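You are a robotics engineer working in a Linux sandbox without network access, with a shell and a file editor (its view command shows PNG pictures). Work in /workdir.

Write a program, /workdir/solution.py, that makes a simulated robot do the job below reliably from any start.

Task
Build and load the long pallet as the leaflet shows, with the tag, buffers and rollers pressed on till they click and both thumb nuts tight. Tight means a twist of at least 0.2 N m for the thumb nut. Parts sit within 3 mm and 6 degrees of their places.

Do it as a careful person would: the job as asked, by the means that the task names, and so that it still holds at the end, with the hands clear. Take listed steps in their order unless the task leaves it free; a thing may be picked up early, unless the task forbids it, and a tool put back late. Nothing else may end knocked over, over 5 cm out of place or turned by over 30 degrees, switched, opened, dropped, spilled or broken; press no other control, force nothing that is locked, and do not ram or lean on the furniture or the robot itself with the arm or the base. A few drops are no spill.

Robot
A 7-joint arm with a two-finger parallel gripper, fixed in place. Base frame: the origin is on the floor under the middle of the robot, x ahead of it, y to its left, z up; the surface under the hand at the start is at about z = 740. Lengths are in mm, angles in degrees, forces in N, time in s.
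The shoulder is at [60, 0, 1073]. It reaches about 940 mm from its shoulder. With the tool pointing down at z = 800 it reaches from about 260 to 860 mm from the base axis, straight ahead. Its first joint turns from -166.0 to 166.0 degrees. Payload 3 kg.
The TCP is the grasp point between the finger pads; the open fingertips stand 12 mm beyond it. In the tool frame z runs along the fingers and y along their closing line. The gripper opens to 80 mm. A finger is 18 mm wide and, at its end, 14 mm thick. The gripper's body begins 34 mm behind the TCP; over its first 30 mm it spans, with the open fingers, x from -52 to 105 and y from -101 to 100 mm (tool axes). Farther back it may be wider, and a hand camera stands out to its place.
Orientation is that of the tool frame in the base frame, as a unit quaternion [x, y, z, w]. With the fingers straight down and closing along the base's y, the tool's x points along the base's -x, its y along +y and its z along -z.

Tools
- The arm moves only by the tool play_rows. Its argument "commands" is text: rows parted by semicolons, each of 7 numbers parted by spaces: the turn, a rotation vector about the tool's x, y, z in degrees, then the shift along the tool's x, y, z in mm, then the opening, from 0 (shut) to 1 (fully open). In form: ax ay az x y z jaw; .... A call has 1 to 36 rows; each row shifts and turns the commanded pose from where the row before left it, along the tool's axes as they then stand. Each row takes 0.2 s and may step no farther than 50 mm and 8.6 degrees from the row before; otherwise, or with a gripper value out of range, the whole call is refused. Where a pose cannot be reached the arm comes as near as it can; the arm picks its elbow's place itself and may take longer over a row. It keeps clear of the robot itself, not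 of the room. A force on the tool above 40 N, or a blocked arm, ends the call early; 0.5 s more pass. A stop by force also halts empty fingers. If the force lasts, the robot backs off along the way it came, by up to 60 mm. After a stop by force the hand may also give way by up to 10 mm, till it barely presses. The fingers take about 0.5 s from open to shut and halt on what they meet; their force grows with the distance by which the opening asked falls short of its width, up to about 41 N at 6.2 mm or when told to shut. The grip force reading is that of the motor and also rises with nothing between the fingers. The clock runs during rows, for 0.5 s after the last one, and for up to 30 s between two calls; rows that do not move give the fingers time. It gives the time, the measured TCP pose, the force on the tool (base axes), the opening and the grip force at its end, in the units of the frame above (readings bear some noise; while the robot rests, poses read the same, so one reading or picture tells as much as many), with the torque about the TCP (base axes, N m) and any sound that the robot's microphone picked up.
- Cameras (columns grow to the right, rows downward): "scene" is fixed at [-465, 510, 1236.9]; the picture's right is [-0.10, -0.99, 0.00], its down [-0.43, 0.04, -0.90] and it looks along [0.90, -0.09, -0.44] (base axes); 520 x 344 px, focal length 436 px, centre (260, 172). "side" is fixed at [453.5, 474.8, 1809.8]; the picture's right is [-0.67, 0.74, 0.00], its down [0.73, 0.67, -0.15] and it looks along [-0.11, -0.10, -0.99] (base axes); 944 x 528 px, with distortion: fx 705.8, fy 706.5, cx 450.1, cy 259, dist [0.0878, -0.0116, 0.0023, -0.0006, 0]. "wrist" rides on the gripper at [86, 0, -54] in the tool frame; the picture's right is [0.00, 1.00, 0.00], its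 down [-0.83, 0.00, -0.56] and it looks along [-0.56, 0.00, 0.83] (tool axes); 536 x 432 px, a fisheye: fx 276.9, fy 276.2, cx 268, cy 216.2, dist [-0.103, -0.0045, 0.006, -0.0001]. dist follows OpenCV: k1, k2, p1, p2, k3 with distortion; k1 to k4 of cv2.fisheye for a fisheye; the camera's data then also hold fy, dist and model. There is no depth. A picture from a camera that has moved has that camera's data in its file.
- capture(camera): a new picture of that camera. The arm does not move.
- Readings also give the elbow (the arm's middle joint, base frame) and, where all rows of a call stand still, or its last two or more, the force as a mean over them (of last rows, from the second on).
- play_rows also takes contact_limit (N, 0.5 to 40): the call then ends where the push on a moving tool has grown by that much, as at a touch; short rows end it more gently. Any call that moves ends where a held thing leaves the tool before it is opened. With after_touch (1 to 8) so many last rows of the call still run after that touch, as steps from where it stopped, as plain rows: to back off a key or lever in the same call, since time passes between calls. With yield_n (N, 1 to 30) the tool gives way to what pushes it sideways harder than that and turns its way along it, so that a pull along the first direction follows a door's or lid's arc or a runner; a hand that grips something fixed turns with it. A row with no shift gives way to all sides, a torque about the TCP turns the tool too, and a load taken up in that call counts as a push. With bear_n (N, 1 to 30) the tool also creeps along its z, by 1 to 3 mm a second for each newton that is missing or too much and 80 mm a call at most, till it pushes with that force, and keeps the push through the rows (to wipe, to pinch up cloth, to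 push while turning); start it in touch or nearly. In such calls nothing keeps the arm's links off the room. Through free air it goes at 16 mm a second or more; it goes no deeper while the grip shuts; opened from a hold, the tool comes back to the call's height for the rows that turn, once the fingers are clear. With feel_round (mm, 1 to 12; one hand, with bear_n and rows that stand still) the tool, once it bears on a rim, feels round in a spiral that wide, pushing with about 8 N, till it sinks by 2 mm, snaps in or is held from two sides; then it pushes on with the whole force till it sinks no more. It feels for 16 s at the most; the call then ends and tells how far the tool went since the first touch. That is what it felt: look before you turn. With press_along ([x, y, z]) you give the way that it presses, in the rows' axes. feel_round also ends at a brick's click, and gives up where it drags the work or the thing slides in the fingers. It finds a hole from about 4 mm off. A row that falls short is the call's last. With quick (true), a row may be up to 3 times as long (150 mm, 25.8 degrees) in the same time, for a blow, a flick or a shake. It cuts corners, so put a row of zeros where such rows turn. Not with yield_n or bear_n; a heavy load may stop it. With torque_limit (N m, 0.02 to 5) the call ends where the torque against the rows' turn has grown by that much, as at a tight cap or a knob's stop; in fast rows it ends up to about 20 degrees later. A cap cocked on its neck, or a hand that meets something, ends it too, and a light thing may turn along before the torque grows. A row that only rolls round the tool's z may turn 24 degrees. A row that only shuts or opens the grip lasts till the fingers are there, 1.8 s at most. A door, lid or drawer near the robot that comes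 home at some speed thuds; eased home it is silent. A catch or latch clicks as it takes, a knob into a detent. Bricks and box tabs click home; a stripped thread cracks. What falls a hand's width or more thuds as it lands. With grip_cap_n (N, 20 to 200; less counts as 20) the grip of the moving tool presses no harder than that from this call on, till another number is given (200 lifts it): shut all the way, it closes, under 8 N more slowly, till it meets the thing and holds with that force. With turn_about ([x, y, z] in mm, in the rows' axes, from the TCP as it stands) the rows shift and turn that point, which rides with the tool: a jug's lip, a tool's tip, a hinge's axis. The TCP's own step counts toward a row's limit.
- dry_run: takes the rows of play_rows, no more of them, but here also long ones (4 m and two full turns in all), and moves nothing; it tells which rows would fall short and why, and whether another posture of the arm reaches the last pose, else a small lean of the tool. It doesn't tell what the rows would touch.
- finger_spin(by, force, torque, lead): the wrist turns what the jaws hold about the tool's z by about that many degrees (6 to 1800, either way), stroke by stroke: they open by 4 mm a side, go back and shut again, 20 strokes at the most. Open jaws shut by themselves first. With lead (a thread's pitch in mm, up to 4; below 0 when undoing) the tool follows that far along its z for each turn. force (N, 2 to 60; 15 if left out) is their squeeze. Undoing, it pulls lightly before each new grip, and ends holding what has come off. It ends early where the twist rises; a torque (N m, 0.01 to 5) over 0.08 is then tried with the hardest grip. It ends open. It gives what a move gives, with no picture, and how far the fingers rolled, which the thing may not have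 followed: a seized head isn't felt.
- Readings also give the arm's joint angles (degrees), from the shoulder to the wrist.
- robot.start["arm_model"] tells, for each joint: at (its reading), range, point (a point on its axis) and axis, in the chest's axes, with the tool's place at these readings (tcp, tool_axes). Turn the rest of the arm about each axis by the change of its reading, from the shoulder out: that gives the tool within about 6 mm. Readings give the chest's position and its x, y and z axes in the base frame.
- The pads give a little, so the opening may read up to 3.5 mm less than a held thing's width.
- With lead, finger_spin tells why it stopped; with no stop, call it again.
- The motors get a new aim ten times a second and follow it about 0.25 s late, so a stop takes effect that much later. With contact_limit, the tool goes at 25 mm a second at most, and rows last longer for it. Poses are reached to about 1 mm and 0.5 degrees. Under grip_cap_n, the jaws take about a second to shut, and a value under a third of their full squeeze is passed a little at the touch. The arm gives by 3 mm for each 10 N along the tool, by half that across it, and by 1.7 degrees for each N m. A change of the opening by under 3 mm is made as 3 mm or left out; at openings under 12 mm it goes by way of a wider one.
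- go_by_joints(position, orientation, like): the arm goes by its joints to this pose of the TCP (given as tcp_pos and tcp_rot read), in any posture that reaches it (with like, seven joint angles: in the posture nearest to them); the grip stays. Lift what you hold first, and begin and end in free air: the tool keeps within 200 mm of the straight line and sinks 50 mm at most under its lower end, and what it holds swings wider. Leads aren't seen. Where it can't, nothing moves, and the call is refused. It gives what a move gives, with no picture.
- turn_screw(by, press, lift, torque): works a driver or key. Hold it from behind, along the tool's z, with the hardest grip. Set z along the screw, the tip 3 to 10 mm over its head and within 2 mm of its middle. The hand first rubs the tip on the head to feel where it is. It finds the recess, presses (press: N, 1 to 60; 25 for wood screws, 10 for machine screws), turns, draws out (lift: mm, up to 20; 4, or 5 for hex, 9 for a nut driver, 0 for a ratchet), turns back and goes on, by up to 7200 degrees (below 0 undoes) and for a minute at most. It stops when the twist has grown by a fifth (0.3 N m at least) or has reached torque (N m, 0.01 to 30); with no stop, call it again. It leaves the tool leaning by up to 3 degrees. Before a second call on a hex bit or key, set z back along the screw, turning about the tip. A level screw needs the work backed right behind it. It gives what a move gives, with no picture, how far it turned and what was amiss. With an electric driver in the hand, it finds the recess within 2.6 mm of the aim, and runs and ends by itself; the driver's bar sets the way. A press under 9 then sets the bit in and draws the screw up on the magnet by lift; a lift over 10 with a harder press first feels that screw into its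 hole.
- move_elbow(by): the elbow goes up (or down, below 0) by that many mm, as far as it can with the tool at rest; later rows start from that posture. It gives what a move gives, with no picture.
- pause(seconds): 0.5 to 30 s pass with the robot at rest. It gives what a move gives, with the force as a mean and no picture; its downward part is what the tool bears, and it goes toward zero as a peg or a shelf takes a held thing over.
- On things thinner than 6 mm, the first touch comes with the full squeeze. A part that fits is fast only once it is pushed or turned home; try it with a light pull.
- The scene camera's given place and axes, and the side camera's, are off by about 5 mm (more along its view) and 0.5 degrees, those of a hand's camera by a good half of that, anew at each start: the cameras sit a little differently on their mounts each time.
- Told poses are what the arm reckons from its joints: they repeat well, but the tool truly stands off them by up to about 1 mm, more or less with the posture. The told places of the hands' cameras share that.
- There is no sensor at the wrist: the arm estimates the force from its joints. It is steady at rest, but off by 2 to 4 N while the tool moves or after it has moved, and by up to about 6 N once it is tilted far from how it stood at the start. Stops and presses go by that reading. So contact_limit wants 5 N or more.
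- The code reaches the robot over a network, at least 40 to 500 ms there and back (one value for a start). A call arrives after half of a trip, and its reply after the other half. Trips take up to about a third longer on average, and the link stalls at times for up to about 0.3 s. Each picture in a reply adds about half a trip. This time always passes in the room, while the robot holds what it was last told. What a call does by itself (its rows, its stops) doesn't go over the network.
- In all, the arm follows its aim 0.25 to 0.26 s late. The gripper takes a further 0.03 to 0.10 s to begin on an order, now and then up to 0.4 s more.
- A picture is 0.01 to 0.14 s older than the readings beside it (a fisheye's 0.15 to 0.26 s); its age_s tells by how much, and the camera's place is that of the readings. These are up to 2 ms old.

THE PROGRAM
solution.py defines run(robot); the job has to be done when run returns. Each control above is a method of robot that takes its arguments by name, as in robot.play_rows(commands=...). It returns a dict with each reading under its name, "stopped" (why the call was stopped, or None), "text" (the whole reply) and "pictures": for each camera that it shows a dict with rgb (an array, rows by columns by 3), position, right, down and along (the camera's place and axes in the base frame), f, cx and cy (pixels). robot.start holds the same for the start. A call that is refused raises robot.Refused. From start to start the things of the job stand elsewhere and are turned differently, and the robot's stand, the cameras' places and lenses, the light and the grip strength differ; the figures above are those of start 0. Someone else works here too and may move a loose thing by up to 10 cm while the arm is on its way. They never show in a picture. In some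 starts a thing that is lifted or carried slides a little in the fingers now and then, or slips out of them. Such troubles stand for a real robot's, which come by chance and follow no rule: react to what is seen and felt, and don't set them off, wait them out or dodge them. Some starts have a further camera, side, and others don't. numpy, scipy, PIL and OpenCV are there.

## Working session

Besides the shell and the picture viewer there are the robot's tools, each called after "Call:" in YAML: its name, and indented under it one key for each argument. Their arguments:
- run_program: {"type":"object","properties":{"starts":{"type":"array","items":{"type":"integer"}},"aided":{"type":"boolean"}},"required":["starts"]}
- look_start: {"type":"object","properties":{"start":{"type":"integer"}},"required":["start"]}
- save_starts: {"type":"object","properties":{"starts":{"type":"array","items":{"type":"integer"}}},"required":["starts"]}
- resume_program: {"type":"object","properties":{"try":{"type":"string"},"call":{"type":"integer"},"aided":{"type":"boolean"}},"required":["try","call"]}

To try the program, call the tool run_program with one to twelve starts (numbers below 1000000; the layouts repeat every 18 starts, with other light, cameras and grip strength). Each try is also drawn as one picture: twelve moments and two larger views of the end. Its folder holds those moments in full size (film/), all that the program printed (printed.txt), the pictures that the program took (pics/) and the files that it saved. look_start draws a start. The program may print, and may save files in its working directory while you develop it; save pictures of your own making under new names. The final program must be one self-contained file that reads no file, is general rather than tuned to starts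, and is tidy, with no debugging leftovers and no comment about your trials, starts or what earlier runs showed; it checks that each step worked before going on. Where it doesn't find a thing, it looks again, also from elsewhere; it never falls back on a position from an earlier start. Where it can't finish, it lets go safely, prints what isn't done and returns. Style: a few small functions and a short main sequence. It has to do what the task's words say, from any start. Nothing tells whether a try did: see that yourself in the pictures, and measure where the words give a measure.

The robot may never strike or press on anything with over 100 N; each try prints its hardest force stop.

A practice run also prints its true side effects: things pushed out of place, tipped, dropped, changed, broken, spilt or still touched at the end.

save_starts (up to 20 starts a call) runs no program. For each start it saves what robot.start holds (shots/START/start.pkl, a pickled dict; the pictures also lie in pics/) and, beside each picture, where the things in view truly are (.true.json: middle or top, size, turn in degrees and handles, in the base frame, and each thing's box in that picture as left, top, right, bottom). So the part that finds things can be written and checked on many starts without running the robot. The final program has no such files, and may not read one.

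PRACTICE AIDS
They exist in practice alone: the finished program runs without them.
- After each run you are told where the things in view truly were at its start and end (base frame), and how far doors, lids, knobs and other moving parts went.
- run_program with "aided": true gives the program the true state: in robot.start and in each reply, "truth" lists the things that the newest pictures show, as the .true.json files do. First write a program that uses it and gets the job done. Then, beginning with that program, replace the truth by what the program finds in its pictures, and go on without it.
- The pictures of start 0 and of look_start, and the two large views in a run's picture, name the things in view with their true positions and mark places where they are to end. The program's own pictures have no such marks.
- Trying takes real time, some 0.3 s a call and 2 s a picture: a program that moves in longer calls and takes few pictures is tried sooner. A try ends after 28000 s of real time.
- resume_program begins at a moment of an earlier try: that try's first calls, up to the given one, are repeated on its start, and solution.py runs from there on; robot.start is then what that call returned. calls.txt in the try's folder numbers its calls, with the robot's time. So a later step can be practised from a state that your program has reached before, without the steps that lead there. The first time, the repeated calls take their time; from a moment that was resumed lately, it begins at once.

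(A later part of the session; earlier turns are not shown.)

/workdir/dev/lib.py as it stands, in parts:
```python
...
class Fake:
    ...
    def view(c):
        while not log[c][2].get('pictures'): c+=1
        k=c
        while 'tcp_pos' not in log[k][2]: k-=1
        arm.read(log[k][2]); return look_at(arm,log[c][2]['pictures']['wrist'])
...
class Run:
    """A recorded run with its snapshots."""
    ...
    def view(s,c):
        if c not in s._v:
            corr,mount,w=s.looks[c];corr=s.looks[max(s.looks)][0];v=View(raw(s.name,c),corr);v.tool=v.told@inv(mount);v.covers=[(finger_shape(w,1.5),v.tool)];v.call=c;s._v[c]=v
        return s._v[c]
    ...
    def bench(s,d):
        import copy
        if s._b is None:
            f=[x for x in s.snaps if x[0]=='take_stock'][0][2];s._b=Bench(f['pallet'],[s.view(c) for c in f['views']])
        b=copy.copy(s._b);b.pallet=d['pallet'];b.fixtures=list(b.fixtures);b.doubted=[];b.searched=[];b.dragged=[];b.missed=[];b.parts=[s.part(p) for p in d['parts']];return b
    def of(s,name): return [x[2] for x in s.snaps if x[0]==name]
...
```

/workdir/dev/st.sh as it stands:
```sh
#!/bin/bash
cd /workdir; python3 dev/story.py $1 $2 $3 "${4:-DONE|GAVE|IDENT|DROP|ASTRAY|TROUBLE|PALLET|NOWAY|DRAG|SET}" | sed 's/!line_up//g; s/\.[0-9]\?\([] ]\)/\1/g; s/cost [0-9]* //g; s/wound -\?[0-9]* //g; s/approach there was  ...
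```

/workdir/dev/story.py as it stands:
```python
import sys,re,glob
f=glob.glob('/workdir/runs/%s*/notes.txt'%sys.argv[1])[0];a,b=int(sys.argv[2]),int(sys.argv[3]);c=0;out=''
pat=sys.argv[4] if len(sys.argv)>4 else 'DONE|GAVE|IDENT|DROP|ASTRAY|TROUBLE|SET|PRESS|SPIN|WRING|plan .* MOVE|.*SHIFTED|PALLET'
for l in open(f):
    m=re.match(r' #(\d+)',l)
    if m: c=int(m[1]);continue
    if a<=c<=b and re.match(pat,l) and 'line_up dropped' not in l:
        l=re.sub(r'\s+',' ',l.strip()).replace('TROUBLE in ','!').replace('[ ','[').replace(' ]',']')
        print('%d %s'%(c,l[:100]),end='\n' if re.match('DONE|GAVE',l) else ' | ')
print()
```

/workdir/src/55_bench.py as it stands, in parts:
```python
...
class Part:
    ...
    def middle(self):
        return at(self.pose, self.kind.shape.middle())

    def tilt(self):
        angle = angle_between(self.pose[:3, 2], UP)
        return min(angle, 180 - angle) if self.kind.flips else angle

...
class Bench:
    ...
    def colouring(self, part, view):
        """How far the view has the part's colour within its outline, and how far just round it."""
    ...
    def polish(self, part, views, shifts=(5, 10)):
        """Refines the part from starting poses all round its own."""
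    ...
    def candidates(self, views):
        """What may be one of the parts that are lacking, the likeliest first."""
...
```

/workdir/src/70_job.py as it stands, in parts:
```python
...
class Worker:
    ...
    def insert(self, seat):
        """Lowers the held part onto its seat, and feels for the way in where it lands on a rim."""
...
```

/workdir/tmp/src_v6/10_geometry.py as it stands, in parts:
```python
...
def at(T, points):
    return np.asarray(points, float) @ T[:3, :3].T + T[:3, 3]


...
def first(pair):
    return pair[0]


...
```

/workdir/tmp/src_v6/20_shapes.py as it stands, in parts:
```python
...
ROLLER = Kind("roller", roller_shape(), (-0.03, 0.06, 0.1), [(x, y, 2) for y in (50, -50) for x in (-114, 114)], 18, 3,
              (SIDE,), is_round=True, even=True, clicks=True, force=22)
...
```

Call:
run_program:
  starts: [148,149,150,151,152,153,154,155,156,157,158,159]

```text
start 148: the program ran to its end; ended at 1024 s after 459 calls; force stops 0; side effects: none; picture: runs/027_start148/film.png
truly, at the start (base frame, mm): dowel pin middle [501.0, 437.0, 765.0], turned -45.0 degrees; nest block middle [279.0, 831.0, 756.0], turned -43.0 degrees; terminal strip middle [180.0, 732.0, 756.0], turned -48.0 degrees; dowel pin middle [540.0, 398.0, 765.0], turned -45.0 degrees; nest block middle [228.0, 780.0, 756.0], turned -47.0 degrees; terminal strip middle [181.0, 591.0, 755.0], turned 89.0 degrees; sensor flag middle [537.0, 304.0, 768.0], turned -45.0 degrees; corner roller middle [582.0, 500.0, 755.0], turned -43.0 degrees; corner roller middle [422.0, 400.0, 755.0], turned -112.0 degrees; corner roller middle [344.0, 468.0, 755.0], turned 123.0 degrees; corner roller middle [545.0, 453.0, 755.0], turned -102.0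 degrees; end buffer middle [587.0, 564.0, 757.0], turned 42.0 degrees; thumb nut middle [694.0, 402.0, 756.0], turned -31.0 degrees; end buffer middle [470.0, 326.0, 757.0], turned 149.0 degrees; thumb nut middle [511.0, 248.0, 753.0], turned 137.0 degrees; data tag middle [585.0, 352.0, 758.0], turned -45.0 degrees
truly, at the end (base frame, mm): dowel pin middle [387.0, 672.0, 773.0], turned -30.0 degrees; nest block middle [390.0, 588.0, 774.0], turned -45.0 degrees; terminal strip middle [390.0, 588.0, 785.0], turned -45.0 degrees; dowel pin middle [346.0, 632.0, 773.0], turned -13.0 degrees; nest block middle [431.0, 628.0, 774.0], turned -45.0 degrees; terminal strip middle [431.0, 628.0, 785.0], turned 135.0 degrees; sensor flag middle [340.0, 594.0, 785.0], turned -45.0 degrees; corner roller middle [455.0, 492.0, 775.0], turned -30.0 degrees; corner roller middle [526.0, 562.0, 775.0], turned -107.0 degrees; corner roller middle [365.0, 724.0, 775.0], turned 132.0 degrees; corner roller middle [294.0, 654.0, 775.0], turned -79.0 degrees; end buffer middle [324.0, 694.0, 775.0], turned 135.0 degrees; thumb nut middle [474.0, 584.0, 785.0], turned -25.0 degrees; end buffer middle [496.0, 521.0, 775.0], turned 135.0 degrees; thumb nut middle [433.0, 543.0, 785.0], turned 135.0 degrees; data tag middle [344.0, 675.0, 767.0], turned 0.0 degrees
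The pallet is built and loaded.

start 149: the program ran to its end; ended at 1170 s after 451 calls; force stops 0; side effects: none; picture: runs/027_start149/film.png
truly, at the start (base frame, mm): dowel pin middle [571.0, 366.0, 765.0], turned -45.0 degrees; nest block middle [367.0, 777.0, 756.0], turned -47.0 degrees; terminal strip middle [252.0, 559.0, 756.0], turned -54.0 degrees; dowel pin middle [610.0, 327.0, 765.0], turned -45.0 degrees; nest block middle [339.0, 729.0, 756.0], turned -45.0 degrees; terminal strip middle [127.0, 641.0, 755.0], turned -82.0 degrees; sensor flag middle [608.0, 233.0, 768.0], turned -45.0 degrees; corner roller middle [408.0, 397.0, 755.0], turned 45.0 degrees; corner roller middle [697.0, 414.0, 755.0], turned -45.0 degrees; corner roller middle [615.0, 410.0, 755.0], turned -45.0 degrees; corner roller middle [538.0, 327.0, 755.0], turned -25.0 degrees; end buffer middle [490.0, 317.0, 757.0], turned 51.0 degrees; thumb nut middle [566.0, 213.0, 756.0], turned -147.0 degrees; end buffer middle [562.0, 279.0, 757.0], turned -45.0 degrees; thumb nut middle [690.0, 190.0, 748.0], turned -32.0 degrees; data tag middle [656.0, 281.0, 758.0], turned -45.0 degrees
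truly, at the end (base frame, mm): dowel pin middle [417.0, 561.0, 773.0], turned -20.0 degrees; nest block middle [461.0, 516.0, 774.0], turned -45.0 degrees; terminal strip middle [461.0, 517.0, 785.0], turned -45.0 degrees; dowel pin middle [458.0, 601.0, 773.0], turned -30.0 degrees; nest block middle [501.0, 557.0, 774.0], turned -45.0 degrees; terminal strip middle [501.0, 557.0, 785.0], turned -45.0 degrees; sensor flag middle [410.0, 523.0, 785.0], turned -45.0 degrees; corner roller middle [597.0, 492.0, 775.0], turned 38.0 degrees; corner roller middle [365.0, 583.0, 775.0], turned -16.0 degrees; corner roller middle [436.0, 653.0, 775.0], turned -15.0 degrees; corner roller middle [526.0, 421.0, 775.0], turned -25.0 degrees; end buffer middle [395.0, 624.0, 775.0], turned 134.0 degrees; thumb nut middle [504.0, 473.0, 785.0], turned -140.0 degrees; end buffer middle [567.0, 451.0, 775.0], turned -45.0 degrees; thumb nut middle [545.0, 514.0, 785.0], turned -21.0 degrees; data tag middle [415.0, 604.0, 767.0], turned 4.0 degrees
The pallet is built and loaded.

start 150: the program crashed; ended at 2225 s after 1451 calls; force stops 0; side effects: none; picture: runs/027_start150/film.png
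truly, at the start (base frame, mm): dowel pin middle [465.0, 402.0, 765.0], turned -45.0 degrees; nest block middle [255.0, 794.0, 756.0], turned 135.0 degrees; terminal strip middle [169.0, 551.0, 756.0], turned -56.0 degrees; dowel pin middle [504.0, 363.0, 765.0], turned -45.0 degrees; nest block middle [193.0, 745.0, 756.0], turned -47.0 degrees; terminal strip middle [91.0, 627.0, 756.0], turned 0.0 degrees; sensor flag middle [502.0, 269.0, 768.0], turned -45.0 degrees; corner roller middle [491.0, 465.0, 755.0], turned -38.0 degrees; corner roller middle [588.0, 434.0, 755.0], turned -78.0 degrees; corner roller middle [532.0, 446.0, 755.0], turned 109.0 degrees; corner roller middle [344.0, 407.0, 755.0], turned 8.0 degrees; end buffer middle [437.0, 354.0, 757.0], turned 122.0 degrees; thumb nut middle [456.0, 238.0, 749.0], turned 10.0 degrees; end buffer middle [411.0, 310.0, 757.0], turned -142.0 degrees; thumb nut middle [627.0, 209.0, 748.0], turned -36.0 degrees; data tag middle [550.0, 317.0, 758.0], turned -45.0 degrees
truly, at the end (base frame, mm): dowel pin middle [351.0, 637.0, 773.0], turned -20.0 degrees; nest block middle [255.0, 794.0, 756.0], turned 135.0 degrees; terminal strip middle [169.0, 551.0, 756.0], turned -56.0 degrees; dowel pin middle [310.0, 596.0, 773.0], turned -23.0 degrees; nest block middle [214.0, 730.0, 756.0], turned -47.0 degrees; terminal strip middle [91.0, 627.0, 756.0], turned 0.0 degrees; sensor flag middle [304.0, 559.0, 785.0], turned -45.0 degrees; corner roller middle [420.0, 457.0, 775.0], turned 5.0 degrees; corner roller middle [491.0, 528.0, 775.0], turned -45.0 degrees; corner roller middle [259.0, 618.0, 775.0], turned 143.0 degrees; corner roller middle [330.0, 689.0, 775.0], turned 26.0 degrees; end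 buffer middle [461.0, 487.0, 775.0], turned 135.0 degrees; thumb nut middle [456.0, 238.0, 749.0], turned 10.0 degrees; end buffer middle [289.0, 659.0, 775.0], turned -45.0 degrees; thumb nut middle [627.0, 209.0, 748.0], turned -36.0 degrees; data tag middle [308.0, 639.0, 767.0], turned -7.0 degrees
robot time is up

start 151: the program ran to its end; ended at 1035 s after 411 calls; force stops 0; side effects: none; picture: runs/027_start151/film.png
truly, at the start (base frame, mm): dowel pin middle [359.0, 366.0, 765.0], turned -45.0 degrees; nest block middle [138.0, 760.0, 756.0], turned -44.0 degrees; terminal strip middle [50.0, 501.0, 755.0], turned -130.0 degrees; dowel pin middle [398.0, 327.0, 765.0], turned -45.0 degrees; nest block middle [87.0, 709.0, 756.0], turned -47.0 degrees; terminal strip middle [-50.0, 640.0, 756.0], turned 130.0 degrees; sensor flag middle [396.0, 233.0, 768.0], turned -45.0 degrees; corner roller middle [499.0, 418.0, 755.0], turned 41.0 degrees; corner roller middle [417.0, 522.0, 755.0], turned -10.0 degrees; corner roller middle [278.0, 377.0, 755.0], turned -76.0 degrees; corner roller middle [460.0, 430.0, 755.0], turned 139.0 degrees; end buffer middle [407.0, 392.0, 757.0], turned -62.0 degrees; thumb nut middle [547.0, 327.0, 756.0], turned -31.0 degrees; end buffer middle [330.0, 279.0, 757.0], turned -127.0 degrees; thumb nut middle [516.0, 254.0, 748.0], turned 22.0 degrees; data tag middle [444.0, 281.0, 758.0], turned -45.0 degrees
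truly, at the end (base frame, mm): dowel pin middle [245.0, 601.0, 773.0], turned -22.0 degrees; nest block middle [248.0, 516.0, 774.0], turned -46.0 degrees; terminal strip middle [248.0, 516.0, 785.0], turned -45.0 degrees; dowel pin middle [204.0, 560.0, 773.0], turned -11.0 degrees; nest block middle [289.0, 557.0, 774.0], turned -45.0 degrees; terminal strip middle [289.0, 557.0, 785.0], turned 135.0 degrees; sensor flag middle [197.0, 523.0, 785.0], turned -46.0 degrees; corner roller middle [223.0, 653.0, 775.0], turned 73.0 degrees; corner roller middle [384.0, 491.0, 775.0], turned -17.0 degrees; corner roller middle [152.0, 583.0, 775.0], turned -65.0 degrees; corner roller middle [312.0, 420.0, 775.0], turned 156.0 degrees; end buffer middle [354.0, 450.0, 775.0], turned -46.0 degrees; thumb nut middle [332.0, 513.0, 785.0], turned -28.0 degrees; end buffer middle [182.0, 624.0, 775.0], turned -46.0 degrees; thumb nut middle [291.0, 472.0, 785.0], turned 28.0 degrees; data tag middle [202.0, 604.0, 767.0], turned 2.0 degrees
The pallet is built and loaded.

start 152: the program ran to its end; ended at 1114 s after 449 calls; force stops 0; side effects: none; picture: runs/027_start152/film.png
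truly, at the start (base frame, mm): dowel pin middle [501.0, 366.0, 765.0], turned -45.0 degrees; nest block middle [279.0, 760.0, 756.0], turned -44.0 degrees; terminal strip middle [81.0, 681.0, 756.0], turned 149.0 degrees; dowel pin middle [540.0, 327.0, 765.0], turned -45.0 degrees; nest block middle [228.0, 709.0, 756.0], turned -47.0 degrees; terminal strip middle [158.0, 539.0, 754.0], turned -61.0 degrees; sensor flag middle [537.0, 233.0, 768.0], turned -45.0 degrees; corner roller middle [337.0, 406.0, 755.0], turned 21.0 degrees; corner roller middle [481.0, 602.0, 755.0], turned -104.0 degrees; corner roller middle [574.0, 455.0, 755.0], turned -79.0 degrees; corner roller middle [629.0, 426.0, 755.0], turned -155.0 degrees; end buffer middle [435.0, 327.0, 757.0], turned -9.0 degrees; thumb nut middle [679.0, 399.0, 756.0], turned 160.0 degrees; end buffer middle [491.0, 279.0, 757.0], turned -45.0 degrees; thumb nut middle [557.0, 191.0, 756.0], turned 129.0 degrees; data tag middle [585.0, 281.0, 758.0], turned -45.0 degrees
truly, at the end (base frame, mm): dowel pin middle [346.0, 561.0, 773.0], turned -14.0 degrees; nest block middle [390.0, 517.0, 774.0], turned -45.0 degrees; terminal strip middle [389.0, 517.0, 785.0], turned 135.0 degrees; dowel pin middle [387.0, 601.0, 773.0], turned -14.0 degrees; nest block middle [431.0, 557.0, 774.0], turned -45.0 degrees; terminal strip middle [431.0, 557.0, 785.0], turned -45.0 degrees; sensor flag middle [339.0, 523.0, 785.0], turned -45.0 degrees; corner roller middle [365.0, 653.0, 775.0], turned 29.0 degrees; corner roller middle [455.0, 421.0, 775.0], turned -107.0 degrees; corner roller middle [526.0, 492.0, 775.0], turned -69.0 degrees; corner roller middle [294.0, 583.0, 775.0], turned -128.0 degrees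; end buffer middle [324.0, 624.0, 775.0], turned 135.0 degrees; thumb nut middle [474.0, 514.0, 785.0], turned 161.0 degrees; end buffer middle [496.0, 451.0, 775.0], turned -46.0 degrees; thumb nut middle [433.0, 473.0, 785.0], turned 140.0 degrees; data tag middle [344.0, 604.0, 767.0], turned 30.0 degrees
The pallet is built and loaded.

start 153: the program ran to its end; ended at 1136 s after 454 calls; force stops 0; side effects: none; picture: runs/027_start153/film.png
truly, at the start (base frame, mm): dowel pin middle [607.0, 402.0, 765.0], turned -45.0 degrees; nest block middle [385.0, 795.0, 756.0], turned -44.0 degrees; terminal strip middle [211.0, 690.0, 756.0], turned -134.0 degrees; dowel pin middle [646.0, 363.0, 765.0], turned -45.0 degrees; nest block middle [330.0, 689.0, 756.0], turned -140.0 degrees; terminal strip middle [288.0, 543.0, 754.0], turned 49.0 degrees; sensor flag middle [643.0, 269.0, 768.0], turned -45.0 degrees; corner roller middle [707.0, 516.0, 755.0], turned 118.0 degrees; corner roller middle [674.0, 487.0, 755.0], turned -82.0 degrees; corner roller middle [605.0, 349.0, 755.0], turned 142.0 degrees; corner roller middle [665.0, 396.0, 755.0], turned 95.0 degrees; end buffer middle [431.0, 441.0, 757.0], turned -26.0 degrees; thumb nut middle [754.0, 405.0, 756.0], turned 110.0 degrees; end buffer middle [530.0, 418.0, 757.0], turned 98.0 degrees; thumb nut middle [712.0, 200.0, 748.0], turned -87.0 degrees; data tag middle [692.0, 317.0, 758.0], turned -45.0 degrees
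truly, at the end (base frame, mm): dowel pin middle [493.0, 637.0, 773.0], turned -23.0 degrees; nest block middle [496.0, 552.0, 774.0], turned -45.0 degrees; terminal strip middle [496.0, 553.0, 785.0], turned -45.0 degrees; dowel pin middle [452.0, 596.0, 773.0], turned -25.0 degrees; nest block middle [537.0, 593.0, 774.0], turned -45.0 degrees; terminal strip middle [537.0, 593.0, 785.0], turned 135.0 degrees; sensor flag middle [445.0, 559.0, 785.0], turned -45.0 degrees; corner roller middle [561.0, 457.0, 775.0], turned 112.0 degrees; corner roller middle [471.0, 689.0, 775.0], turned -61.0 degrees; corner roller middle [632.0, 527.0, 775.0], turned 153.0 degrees; corner roller middle [400.0, 618.0, 775.0], turned 126.0 degrees; end buffer middle [430.0, 659.0, 775.0], turned -45.0 degrees; thumb nut middle [539.0, 508.0, 785.0], turned 100.0 degrees; end buffer middle [602.0, 486.0, 775.0], turned 135.0 degrees; thumb nut middle [581.0, 549.0, 785.0], turned -85.0 degrees; data tag middle [450.0, 639.0, 767.0], turned 4.0 degrees
The pallet is built and loaded.

start 154: the program ran to its end; ended at 1048 s after 455 calls; force stops 0; side effects: none; picture: runs/027_start154/film.png
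truly, at the start (base frame, mm): dowel pin middle [501.0, 437.0, 765.0], turned -45.0 degrees; nest block middle [279.0, 831.0, 756.0], turned -44.0 degrees; terminal strip middle [86.0, 763.0, 756.0], turned 162.0 degrees; dowel pin middle [540.0, 398.0, 765.0], turned -45.0 degrees; nest block middle [228.0, 780.0, 756.0], turned -47.0 degrees; terminal strip middle [177.0, 629.0, 756.0], turned 160.0 degrees; sensor flag middle [537.0, 304.0, 768.0], turned -45.0 degrees; corner roller middle [403.0, 399.0, 755.0], turned 108.0 degrees; corner roller middle [626.0, 484.0, 755.0], turned -45.0 degrees; corner roller middle [564.0, 421.0, 755.0], turned 143.0 degrees; corner roller middle [596.0, 551.0, 755.0], turned 101.0 degrees; end buffer middle [351.0, 472.0, 757.0], turned -159.0 degrees; thumb nut middle [657.0, 456.0, 756.0], turned -48.0 degrees; end buffer middle [468.0, 413.0, 757.0], turned -49.0 degrees; thumb nut middle [635.0, 253.0, 748.0], turned -37.0 degrees; data tag middle [585.0, 352.0, 758.0], turned -45.0 degrees
truly, at the end (base frame, mm): dowel pin middle [346.0, 631.0, 773.0], turned -17.0 degrees; nest block middle [390.0, 588.0, 774.0], turned -45.0 degrees; terminal strip middle [390.0, 587.0, 785.0], turned 135.0 degrees; dowel pin middle [387.0, 672.0, 773.0], turned -20.0 degrees; nest block middle [430.0, 629.0, 774.0], turned -45.0 degrees; terminal strip middle [431.0, 628.0, 785.0], turned 135.0 degrees; sensor flag middle [339.0, 594.0, 785.0], turned -45.0 degrees; corner roller middle [365.0, 724.0, 775.0], turned 135.0 degrees; corner roller middle [455.0, 492.0, 775.0], turned -31.0 degrees; corner roller middle [294.0, 653.0, 775.0], turned 160.0 degrees; corner roller middle [526.0, 562.0, 775.0], turned 110.0 degrees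; end buffer middle [324.0, 694.0, 775.0], turned -45.0 degrees; thumb nut middle [433.0, 544.0, 785.0], turned -54.0 degrees; end buffer middle [496.0, 522.0, 775.0], turned -45.0 degrees; thumb nut middle [474.0, 585.0, 785.0], turned -37.0 degrees; data tag middle [344.0, 675.0, 767.0], turned 21.0 degrees
The pallet is built and loaded.

start 155: the program ran to its end; ended at 1339 s after 512 calls; force stops 0; side effects: none; picture: runs/027_start155/film.png
truly, at the start (base frame, mm): dowel pin middle [571.0, 296.0, 765.0], turned -45.0 degrees; nest block middle [350.0, 689.0, 756.0], turned -44.0 degrees; terminal strip middle [251.0, 590.0, 756.0], turned -48.0 degrees; dowel pin middle [610.0, 257.0, 765.0], turned -45.0 degrees; nest block middle [301.0, 529.0, 756.0], turned 46.0 degrees; terminal strip middle [295.0, 394.0, 754.0], turned -16.0 degrees; sensor flag middle [608.0, 163.0, 768.0], turned -45.0 degrees; corner roller middle [614.0, 380.0, 755.0], turned -50.0 degrees; corner roller middle [697.0, 343.0, 755.0], turned -45.0 degrees; corner roller middle [528.0, 197.0, 755.0], turned -119.0 degrees; corner roller middle [592.0, 344.0, 755.0], turned 84.0 degrees; end buffer middle [497.0, 255.0, 757.0], turned 121.0 degrees; thumb nut middle [742.0, 297.0, 756.0], turned -45.0 degrees; end buffer middle [455.0, 281.0, 757.0], turned -160.0 degrees; thumb nut middle [729.0, 237.0, 756.0], turned -10.0 degrees; data tag middle [656.0, 211.0, 758.0], turned -45.0 degrees
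truly, at the end (base frame, mm): dowel pin middle [417.0, 490.0, 773.0], turned -20.0 degrees; nest block middle [501.0, 488.0, 774.0], turned -45.0 degrees; terminal strip middle [460.0, 446.0, 785.0], turned -45.0 degrees; dowel pin middle [457.0, 531.0, 773.0], turned -15.0 degrees; nest block middle [461.0, 446.0, 774.0], turned 135.0 degrees; terminal strip middle [502.0, 487.0, 785.0], turned -45.0 degrees; sensor flag middle [410.0, 453.0, 785.0], turned -45.0 degrees; corner roller middle [526.0, 350.0, 775.0], turned -38.0 degrees; corner roller middle [436.0, 583.0, 775.0], turned -4.0 degrees; corner roller middle [596.0, 421.0, 775.0], turned -105.0 degrees; corner roller middle [365.0, 512.0, 775.0], turned 91.0 degrees; end buffer middle [395.0, 553.0, 775.0], turned 135.0 degrees; thumb nut middle [504.0, 402.0, 785.0], turned -53.0 degrees; end buffer middle [567.0, 380.0, 775.0], turned 135.0 degrees; thumb nut middle [545.0, 443.0, 785.0], turned -5.0 degrees; data tag middle [414.0, 533.0, 767.0], turned 9.0 degrees
The pallet is built and loaded.

start 156: the program ran to its end; ended at 1189 s after 480 calls; force stops 0; side effects: none; picture: runs/027_start156/film.png
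truly, at the start (base frame, mm): dowel pin middle [571.0, 296.0, 765.0], turned -45.0 degrees; nest block middle [350.0, 689.0, 756.0], turned -43.0 degrees; terminal strip middle [251.0, 590.0, 756.0], turned -48.0 degrees; dowel pin middle [610.0, 257.0, 765.0], turned -45.0 degrees; nest block middle [299.0, 639.0, 756.0], turned -47.0 degrees; terminal strip middle [223.0, 521.0, 756.0], turned 174.0 degrees; sensor flag middle [608.0, 163.0, 768.0], turned -45.0 degrees; corner roller middle [424.0, 318.0, 755.0], turned 67.0 degrees; corner roller middle [545.0, 534.0, 755.0], turned -42.0 degrees; corner roller middle [691.0, 381.0, 755.0], turned -5.0 degrees; corner roller middle [464.0, 270.0, 755.0], turned 55.0 degrees; end buffer middle [517.0, 282.0, 757.0], turned 137.0 degrees; thumb nut middle [670.0, 300.0, 756.0], turned 47.0 degrees; end buffer middle [558.0, 237.0, 757.0], turned -152.0 degrees; thumb nut middle [714.0, 101.0, 748.0], turned -138.0 degrees; data tag middle [656.0, 211.0, 758.0], turned -45.0 degrees
truly, at the end (base frame, mm): dowel pin middle [457.0, 531.0, 773.0], turned -30.0 degrees; nest block middle [460.0, 447.0, 774.0], turned -45.0 degrees; terminal strip middle [460.0, 446.0, 785.0], turned -45.0 degrees; dowel pin middle [416.0, 490.0, 773.0], turned -13.0 degrees; nest block middle [501.0, 487.0, 774.0], turned -46.0 degrees; terminal strip middle [501.0, 487.0, 785.0], turned 135.0 degrees; sensor flag middle [410.0, 452.0, 785.0], turned -44.0 degrees; corner roller middle [365.0, 512.0, 775.0], turned 87.0 degrees; corner roller middle [526.0, 350.0, 775.0], turned -55.0 degrees; corner roller middle [597.0, 421.0, 775.0], turned -4.0 degrees; corner roller middle [436.0, 583.0, 775.0], turned 78.0 degrees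; end buffer middle [567.0, 380.0, 775.0], turned 135.0 degrees; thumb nut middle [504.0, 402.0, 785.0], turned 44.0 degrees; end buffer middle [395.0, 553.0, 775.0], turned -45.0 degrees; thumb nut middle [545.0, 443.0, 785.0], turned -120.0 degrees; data tag middle [415.0, 533.0, 767.0], turned 3.0 degrees
The pallet is built and loaded.

start 157: the program ran to its end; ended at 1040 s after 450 calls; force stops 0; side effects: none; picture: runs/027_start157/film.png
truly, at the start (base frame, mm): dowel pin middle [571.0, 366.0, 765.0], turned -45.0 degrees; nest block middle [374.0, 764.0, 756.0], turned 138.0 degrees; terminal strip middle [251.0, 661.0, 756.0], turned -48.0 degrees; dowel pin middle [610.0, 327.0, 765.0], turned -45.0 degrees; nest block middle [328.0, 707.0, 756.0], turned -44.0 degrees; terminal strip middle [291.0, 460.0, 753.0], turned -29.0 degrees; sensor flag middle [608.0, 233.0, 768.0], turned -45.0 degrees; corner roller middle [697.0, 403.0, 755.0], turned -68.0 degrees; corner roller middle [564.0, 590.0, 755.0], turned -54.0 degrees; corner roller middle [592.0, 398.0, 755.0], turned 15.0 degrees; corner roller middle [654.0, 371.0, 755.0], turned -45.0 degrees; end buffer middle [499.0, 358.0, 757.0], turned -96.0 degrees; thumb nut middle [764.0, 351.0, 756.0], turned 101.0 degrees; end buffer middle [534.0, 310.0, 757.0], turned 169.0 degrees; thumb nut middle [566.0, 193.0, 753.0], turned -45.0 degrees; data tag middle [656.0, 281.0, 758.0], turned -45.0 degrees
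truly, at the end (base frame, mm): dowel pin middle [457.0, 601.0, 773.0], turned -31.0 degrees; nest block middle [460.0, 517.0, 774.0], turned 135.0 degrees; terminal strip middle [460.0, 516.0, 785.0], turned -45.0 degrees; dowel pin middle [416.0, 561.0, 773.0], turned -20.0 degrees; nest block middle [501.0, 557.0, 774.0], turned -45.0 degrees; terminal strip middle [501.0, 557.0, 785.0], turned -45.0 degrees; sensor flag middle [410.0, 523.0, 785.0], turned -45.0 degrees; corner roller middle [436.0, 653.0, 775.0], turned -40.0 degrees; corner roller middle [525.0, 421.0, 775.0], turned -69.0 degrees; corner roller middle [365.0, 583.0, 775.0], turned 35.0 degrees; corner roller middle [596.0, 491.0, 775.0], turned -36.0 degrees; end buffer middle [395.0, 624.0, 775.0], turned -46.0 degrees; thumb nut middle [545.0, 513.0, 785.0], turned 96.0 degrees; end buffer middle [566.0, 450.0, 775.0], turned 135.0 degrees; thumb nut middle [503.0, 473.0, 785.0], turned -56.0 degrees; data tag middle [414.0, 604.0, 767.0], turned 12.0 degrees
The pallet is built and loaded.

start 158: the program ran to its end; ended at 1054 s after 452 calls; force stops 0; side effects: none; picture: runs/027_start158/film.png
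truly, at the start (base frame, mm): dowel pin middle [571.0, 437.0, 765.0], turned -45.0 degrees; nest block middle [350.0, 831.0, 756.0], turned -44.0 degrees; terminal strip middle [136.0, 678.0, 748.0], turned -43.0 degrees; dowel pin middle [610.0, 398.0, 765.0], turned -45.0 degrees; nest block middle [299.0, 780.0, 756.0], turned -47.0 degrees; terminal strip middle [246.0, 624.0, 756.0], turned 180.0 degrees; sensor flag middle [608.0, 304.0, 768.0], turned -45.0 degrees; corner roller middle [496.0, 416.0, 755.0], turned 65.0 degrees; corner roller middle [663.0, 505.0, 755.0], turned -132.0 degrees; corner roller middle [409.0, 465.0, 755.0], turned 92.0 degrees; corner roller middle [541.0, 325.0, 755.0], turned 102.0 degrees; end buffer middle [696.0, 475.0, 757.0], turned -61.0 degrees; thumb nut middle [773.0, 456.0, 756.0], turned -29.0 degrees; end buffer middle [581.0, 375.0, 757.0], turned 73.0 degrees; thumb nut middle [714.0, 368.0, 756.0], turned -42.0 degrees; data tag middle [656.0, 352.0, 758.0], turned -45.0 degrees
truly, at the end (base frame, mm): dowel pin middle [417.0, 631.0, 773.0], turned -24.0 degrees; nest block middle [460.0, 588.0, 774.0], turned -45.0 degrees; terminal strip middle [461.0, 588.0, 785.0], turned -45.0 degrees; dowel pin middle [458.0, 673.0, 773.0], turned -25.0 degrees; nest block middle [502.0, 629.0, 774.0], turned -45.0 degrees; terminal strip middle [501.0, 629.0, 785.0], turned 135.0 degrees; sensor flag middle [411.0, 594.0, 785.0], turned -45.0 degrees; corner roller middle [597.0, 563.0, 775.0], turned 62.0 degrees; corner roller middle [526.0, 492.0, 775.0], turned -128.0 degrees; corner roller middle [365.0, 654.0, 775.0], turned 106.0 degrees; corner roller middle [436.0, 724.0, 775.0], turned 125.0 degrees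; end buffer middle [567.0, 522.0, 775.0], turned -45.0 degrees; thumb nut middle [504.0, 544.0, 785.0], turned -37.0 degrees; end buffer middle [395.0, 695.0, 775.0], turned 135.0 degrees; thumb nut middle [545.0, 585.0, 785.0], turned -44.0 degrees; data tag middle [415.0, 675.0, 767.0], turned 1.0 degrees
The pallet is built and loaded.

start 159: the program ran to its end; ended at 993 s after 432 calls; force stops 0; side effects: none; picture: runs/027_start159/film.png
truly, at the start (base frame, mm): dowel pin middle [607.0, 331.0, 765.0], turned -45.0 degrees; nest block middle [385.0, 725.0, 756.0], turned -44.0 degrees; terminal strip middle [272.0, 549.0, 756.0], turned -66.0 degrees; dowel pin middle [646.0, 292.0, 765.0], turned -45.0 degrees; nest block middle [334.0, 674.0, 756.0], turned -47.0 degrees; terminal strip middle [177.0, 623.0, 756.0], turned 118.0 degrees; sensor flag middle [643.0, 198.0, 768.0], turned -45.0 degrees; corner roller middle [693.0, 417.0, 755.0], turned -45.0 degrees; corner roller middle [561.0, 312.0, 755.0], turned 114.0 degrees; corner roller middle [624.0, 360.0, 755.0], turned 69.0 degrees; corner roller middle [677.0, 313.0, 755.0], turned -85.0 degrees; end buffer middle [519.0, 339.0, 757.0], turned 137.0 degrees; thumb nut middle [774.0, 301.0, 756.0], turned -48.0 degrees; end buffer middle [617.0, 271.0, 757.0], turned -121.0 degrees; thumb nut middle [593.0, 149.0, 748.0], turned 170.0 degrees; data tag middle [692.0, 246.0, 758.0], turned -45.0 degrees
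truly, at the end (base frame, mm): dowel pin middle [493.0, 566.0, 773.0], turned -25.0 degrees; nest block middle [494.0, 481.0, 774.0], turned -45.0 degrees; terminal strip middle [495.0, 481.0, 785.0], turned -45.0 degrees; dowel pin middle [451.0, 525.0, 773.0], turned -20.0 degrees; nest block middle [536.0, 522.0, 774.0], turned -45.0 degrees; terminal strip middle [536.0, 522.0, 785.0], turned 135.0 degrees; sensor flag middle [445.0, 488.0, 785.0], turned -45.0 degrees; corner roller middle [632.0, 456.0, 775.0], turned -33.0 degrees; corner roller middle [400.0, 548.0, 775.0], turned 136.0 degrees; corner roller middle [560.0, 386.0, 775.0], turned 80.0 degrees; corner roller middle [471.0, 618.0, 775.0], turned -62.0 degrees; end buffer middle [602.0, 415.0, 775.0], turned 135.0 degrees; thumb nut middle [580.0, 478.0, 785.0], turned -53.0 degrees; end buffer middle [430.0, 589.0, 775.0], turned -45.0 degrees; thumb nut middle [539.0, 437.0, 785.0], turned 164.0 degrees; data tag middle [450.0, 569.0, 767.0], turned 1.0 degrees
The pallet is built and loaded.
```

```bash
cd /workdir; for s in 148 149 151 152 153 154 155 156 157 158 159; do echo "== $s $(dev/st.sh 027_start$s 0 2000 'GAVE|IDENT|DROP|ASTRAY|TROUBLE|PALLET|NOWAY|DRAG' | cut -c1-500)"; done; echo == 150; dev/st.sh 027_start150 0 600 'DONE|GAVE|IDENT|DROP|ASTRAY|TROUBLE|PALLET|NOWAY|DRAG|SET|STOCK' | cut -c1-2500
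```

```text
== 148  
== 149  
== 151  
== 152 36 !approach it was not where it had been seen | 71 IDENT tag [289 25 -7] tilt 3 trust 0.59 |  
== 153  
== 154  
== 155 238  the part slipped out of the fingers | 273 IDENT block [-120 -1 18] tilt 165 trust 0.14 | 279 IDENT block [206 -130 16] tilt 152 trust 0.01 | 285 IDENT block [158 -155 15] tilt 174 trust 0.02 | 291 IDENT block [-140 -30 23] tilt 86 trust 0.14 |  
== 156 75 !approach it was not where it had been seen | 110 IDENT buffer [106 -109 -8] tilt 0 trust 0.70 | 444 ASTRAY flag [-0.55 -1.56 -0.39] tilt 4 |  
== 157  
== 158  
== 159  
== 150
33 STOCK thu(435,-79)0.84 buf(199,-111)0.73 thu(293,-179)0.71/6 ora(-130,-160)0.70 blu(-238,-161)0.66 b |  +tag  +buffer  +buffer  +roller  +roller  +roller 162 !pick the fingers did not close on it | 204 !pick the fingers did not close on it | 242 !pick the fingers did not close on it | 284 !pick the fingers did not close on it | 323 !pick the fingers did not close on it | 362 !pick the fingers did not close on it | 400 !pick the fingers did not close on it | 440 !pick the fingers did not close on it | 482 !pick the fingers did not close on it | 521 !pick the fingers did not close on it | 561 !pick the fingers did not close on it |  
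```

```bash
cd /workdir; grep STOCK runs/027_start150/notes.txt | head -2;  sed -n '/#149 /,/#163 /p' runs/027_start150/notes.txt | cut -c1-190;  sed -n '/#191 /,/#205 /p' runs/027_start150/notes.txt | cut -c1-190; dev/st.sh 027_start150 600 2000 'DONE|GAVE|IDENT|DROP|ASTRAY|TROUBLE|PALLET|NOWAY|DRAG|SET|STOCK' | sed 's/!pick the fingers did not close on it/X/g' | cut -c1-1200
```

```text
STOCK thu(435,-79)0.84 buf(199,-111)0.73 thu(293,-179)0.71/6 ora(-130,-160)0.70 blu(-238,-161)0.66 buf(210,-160)0.64 dow(185,-58)0.60 rol(249,51)0.60 fla(304,-126)0.58 rol(96,-139)0.59 tag(304,-58)0.56 nes(-240,73)0.54 dow(240,-58)0.53 nes(-249,-6)0.52 rol(201,20)0.50 rol(-38,-162)0.56/89
STOCK thu(435,-79)0.84 thu(293,-180)0.71/6 ora(-129,-160)0.70 blu(-238,-161)0.66 dow(185,-58)0.60 fla(304,-126)0.58 nes(-240,73)0.54 dow(240,-58)0.53 nes(-249,-6)0.52 rol(158,5)0.55
 #149 play 2  t 244.7 [259.1, 617.7, 802.5] F [-0.1, -2.9, -1.0] w 20.1  
 #150 play 2  t 245.7 [258.1, 618.8, 802.5] F [0.1, -2.6, -1.1] w 20.1  
lined [-0.3 -0.7 19.8] lean 0
 #151 play 17 contact_limit=6 t 249.5 [258.7, 618.5, 783.4] F [0.5, -2.1, -1.0] w 20.1 row 16: changed by as much as was asked 
I roller push6 [-0.  -0.1  0.7]
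 #152 play 10 contact_limit=22 t 251.8 [258.8, 618.2, 782.0] F [0.1, -1.7, -0.7] w 20.1 row 9: changed by as much as was asked {'heard': 'snap'}
I roller push22 [-0.1  0.2 -0.7]
 #153 play 2  t 252.9 [257.8, 618.6, 782.1] F [-1.0, -1.1, -1.1] w 26.0  
 #154 play 4  t 254.3 [257.5, 618.7, 817.2] F [0.9, -1.7, -0.9] w 26.0  
DONE roller
 #155 dry_ 13  t None None F None w None  {'every row is in reach': ''}
plan roller MOVE cost 9.7 lean 44 wound -69 open 36 at [ -38.2 -162.8   -6.2] tilt 89
 #156 play 30  t 262.2 [239.6, 491.9, 798.8] F [1.0, -1.8, -1.3] w 36.1  
 #157 capture
examined [-3.89  3.29  0.  ] tilt 89
 #158 dry_ 5  t None None F None w None  {'every row is in reach': ''}
plan roller MOVE cost 8.3 lean 44 wound -70 open 36 at [ -43.3 -163.2   -6.2] tilt 89
 #159 play 4  t 267.9 [235.9, 494.9, 789.0] F [0.7, -1.3, -1.3] w 36.1  
 #160 play 5 contact_limit=8 t 269.5 [236.2, 495.4, 765.6] F [0.9, -1.8, -2.1] w 36.1  
 #161 play 2  t 270.6 [236.1, 495.4, 765.6] F [0.9, -1.8, -2.1] w 0.0  
 #162 play 2  t 271.8 [236.1, 495.4, 765.6] F [0.9, -1.8, -2.0] w 35.9  
TROUBLE in pick the fingers did not close on it
 #163 play 4  t 273.2 [235.8, 495.7, 801.8] F [1.0, -3.6, -1.0] w 35.9  
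 #191 capture
 #192 dry_ 13  t None None F None w None  {'every row is in reach': ''}
plan roller MOVE cost 11.7 lean 44 wound -68 open 36 at [ -40.9 -162.4   -6.2] tilt 89
 #193 play 28  t 315.2 [237.5, 495.8, 799.5] F [0.6, -1.2, -1.5] w 35.9  
 #194 play 3  t 316.3 [237.6, 495.8, 799.7] F [0.7, -1.2, -1.5] w 35.9  
 #195 play 2  t 317.3 [238.0, 493.7, 797.9] F [1.4, -3.0, -1.4] w 35.9  
 #196 capture
examined [-2.69  1.08  0.  ] tilt 89
 #197 dry_ 5  t None None F None w None  {'every row is in reach': ''}
plan roller MOVE cost 10.3 lean 44 wound -70 open 36 at [ -43.6 -163.5   -6.2] tilt 89
 #198 play 4  t 323.4 [235.1, 494.8, 787.5] F [2.3, -2.9, -0.8] w 35.9  
 #199 play 2  t 324.4 [236.3, 494.5, 787.4] F [2.0, -3.4, -0.8] w 35.9  
 #200 play 2  t 325.3 [236.0, 495.2, 787.5] F [2.5, -3.9, -1.4] w 35.9  
 #201 play 2  t 326.3 [236.0, 495.2, 787.6] F [2.5, -3.9, -1.4] w 35.9  
 #202 play 5 contact_limit=8 t 327.8 [235.1, 494.5, 766.1] F [2.8, -0.1, -2.4] w 35.9  
 #203 play 2  t 329.0 [235.1, 494.6, 766.1] F [2.6, 0.0, -2.4] w 0.0  
 #204 play 2  t 330.2 [235.1, 494.6, 766.1] F [2.7, 0.0, -2.4] w 35.9  
TROUBLE in pick the fingers did not close on it
 #205 play 4  t 331.5 [235.1, 494.6, 800.8] F [1.8, -1.0, -2.4] w 35.9  
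603 X | 640 X | 679 X | 719 X | 759 X | 803 X | 844 X | 884 X | 926 X | 966 X | 1006 X | 1044 X | 1082 X | 1124 X | 1164 X | 1206 X | 1246 X | 1283 IDENT roller [-111 -14 11] tilt 51 trust 0.18 | 1289 IDENT roller [142 -5 -4] tilt 59 trust 0.29 | 1295 IDENT roller [-96 41 16] tilt 75 trust 0.20 | 1301 IDENT roller [216 -147 -7] tilt 12 trust 0.14 | 1317 STOCK thu(435,-79)0.84 thu(293,-180)0.71/6 ora(-129,-160)0.70 blu(-238,-161)0.66 dow(185,-58)0.60 fl |  +roller  +flag  +dowel  +dowel 1409  the part slipped out of the fingers | 1444 IDENT block [-182 -10 11] tilt 153 trust 0.23 | 1450 IDENT block [156 40 11] tilt 156 trust 0.07 |  
```

```bash
cd /workdir; cat > tmp/g6.py <<'EOF'
import sys; sys.path.insert(0,'/workdir/dev')
from lib import *
R=Run('027_start150')
d=R.of('take_stock')[0];first=d['views'];print(first)
b=R.bench(d);b.parts=[]
views=[R.view(c) for c in first]
for p in b.candidates(views):
    if p.kind is ROLLER: print(at(inv(b.pallet),p.middle()).round(),int(p.tilt()),round(p.quality,2),[v.call for v in p.views],round(b.polish(p,p.views)[0],2),np.round([b.colouring(p,v) for v in p.views],2).tolist())
ims=[cv2.convertScaleAbs(R.view(c).rgb[:,:,::-1],alpha=1.0) for c in (first[1],first[2],first[3],first[6],first[7],157)]
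cv2.imwrite('tmp/a.png',np.vstack([np.hstack(ims[:3]),np.hstack(ims[3:])]))
EOF
python3 tmp/g6.py
```

```text
[19, 21, 23, 25, 27, 29, 31, 33]
[249.  52. -10.] 0 0.58 [33, 21] 0.6 [[0.79, 0.31], [0.75, 0.25]]
[  96. -139.  -10.] 0 0.56 [23, 21] 0.59 [[0.81, 0.26], [0.8, 0.25]]
[201.  21. -10.] 0 0.51 [33, 31] 0.5 [[0.79, 0.29], [0.82, 0.27]]
[ -38. -163.   -6.] 89 0.56 [25, 23] 0.56 [[0.73, 0.31], [0.8, 0.26]]
[158.   5. -10.] 0 0.4 [33, 31] 0.39 [[0.8, 0.43], [0.82, 0.45]]
[  34. -163.   -6.] 89 0.55 [23, 25] 0.55 [[0.81, 0.33], [0.74, 0.23]]
[   5. -163.   -6.] 89 0.53 [23, 25] 0.52 [[0.82, 0.34], [0.74, 0.3]]
[128. 164. -18.] 0 0.31 [31, 33] 0.31 [[0.66, 0.2], [0.71, 0.21]]
[  45. -159.  -10.] 0 0.3 [23, 25] 0.31 [[0.7, 0.29], [0.54, 0.23]]
```

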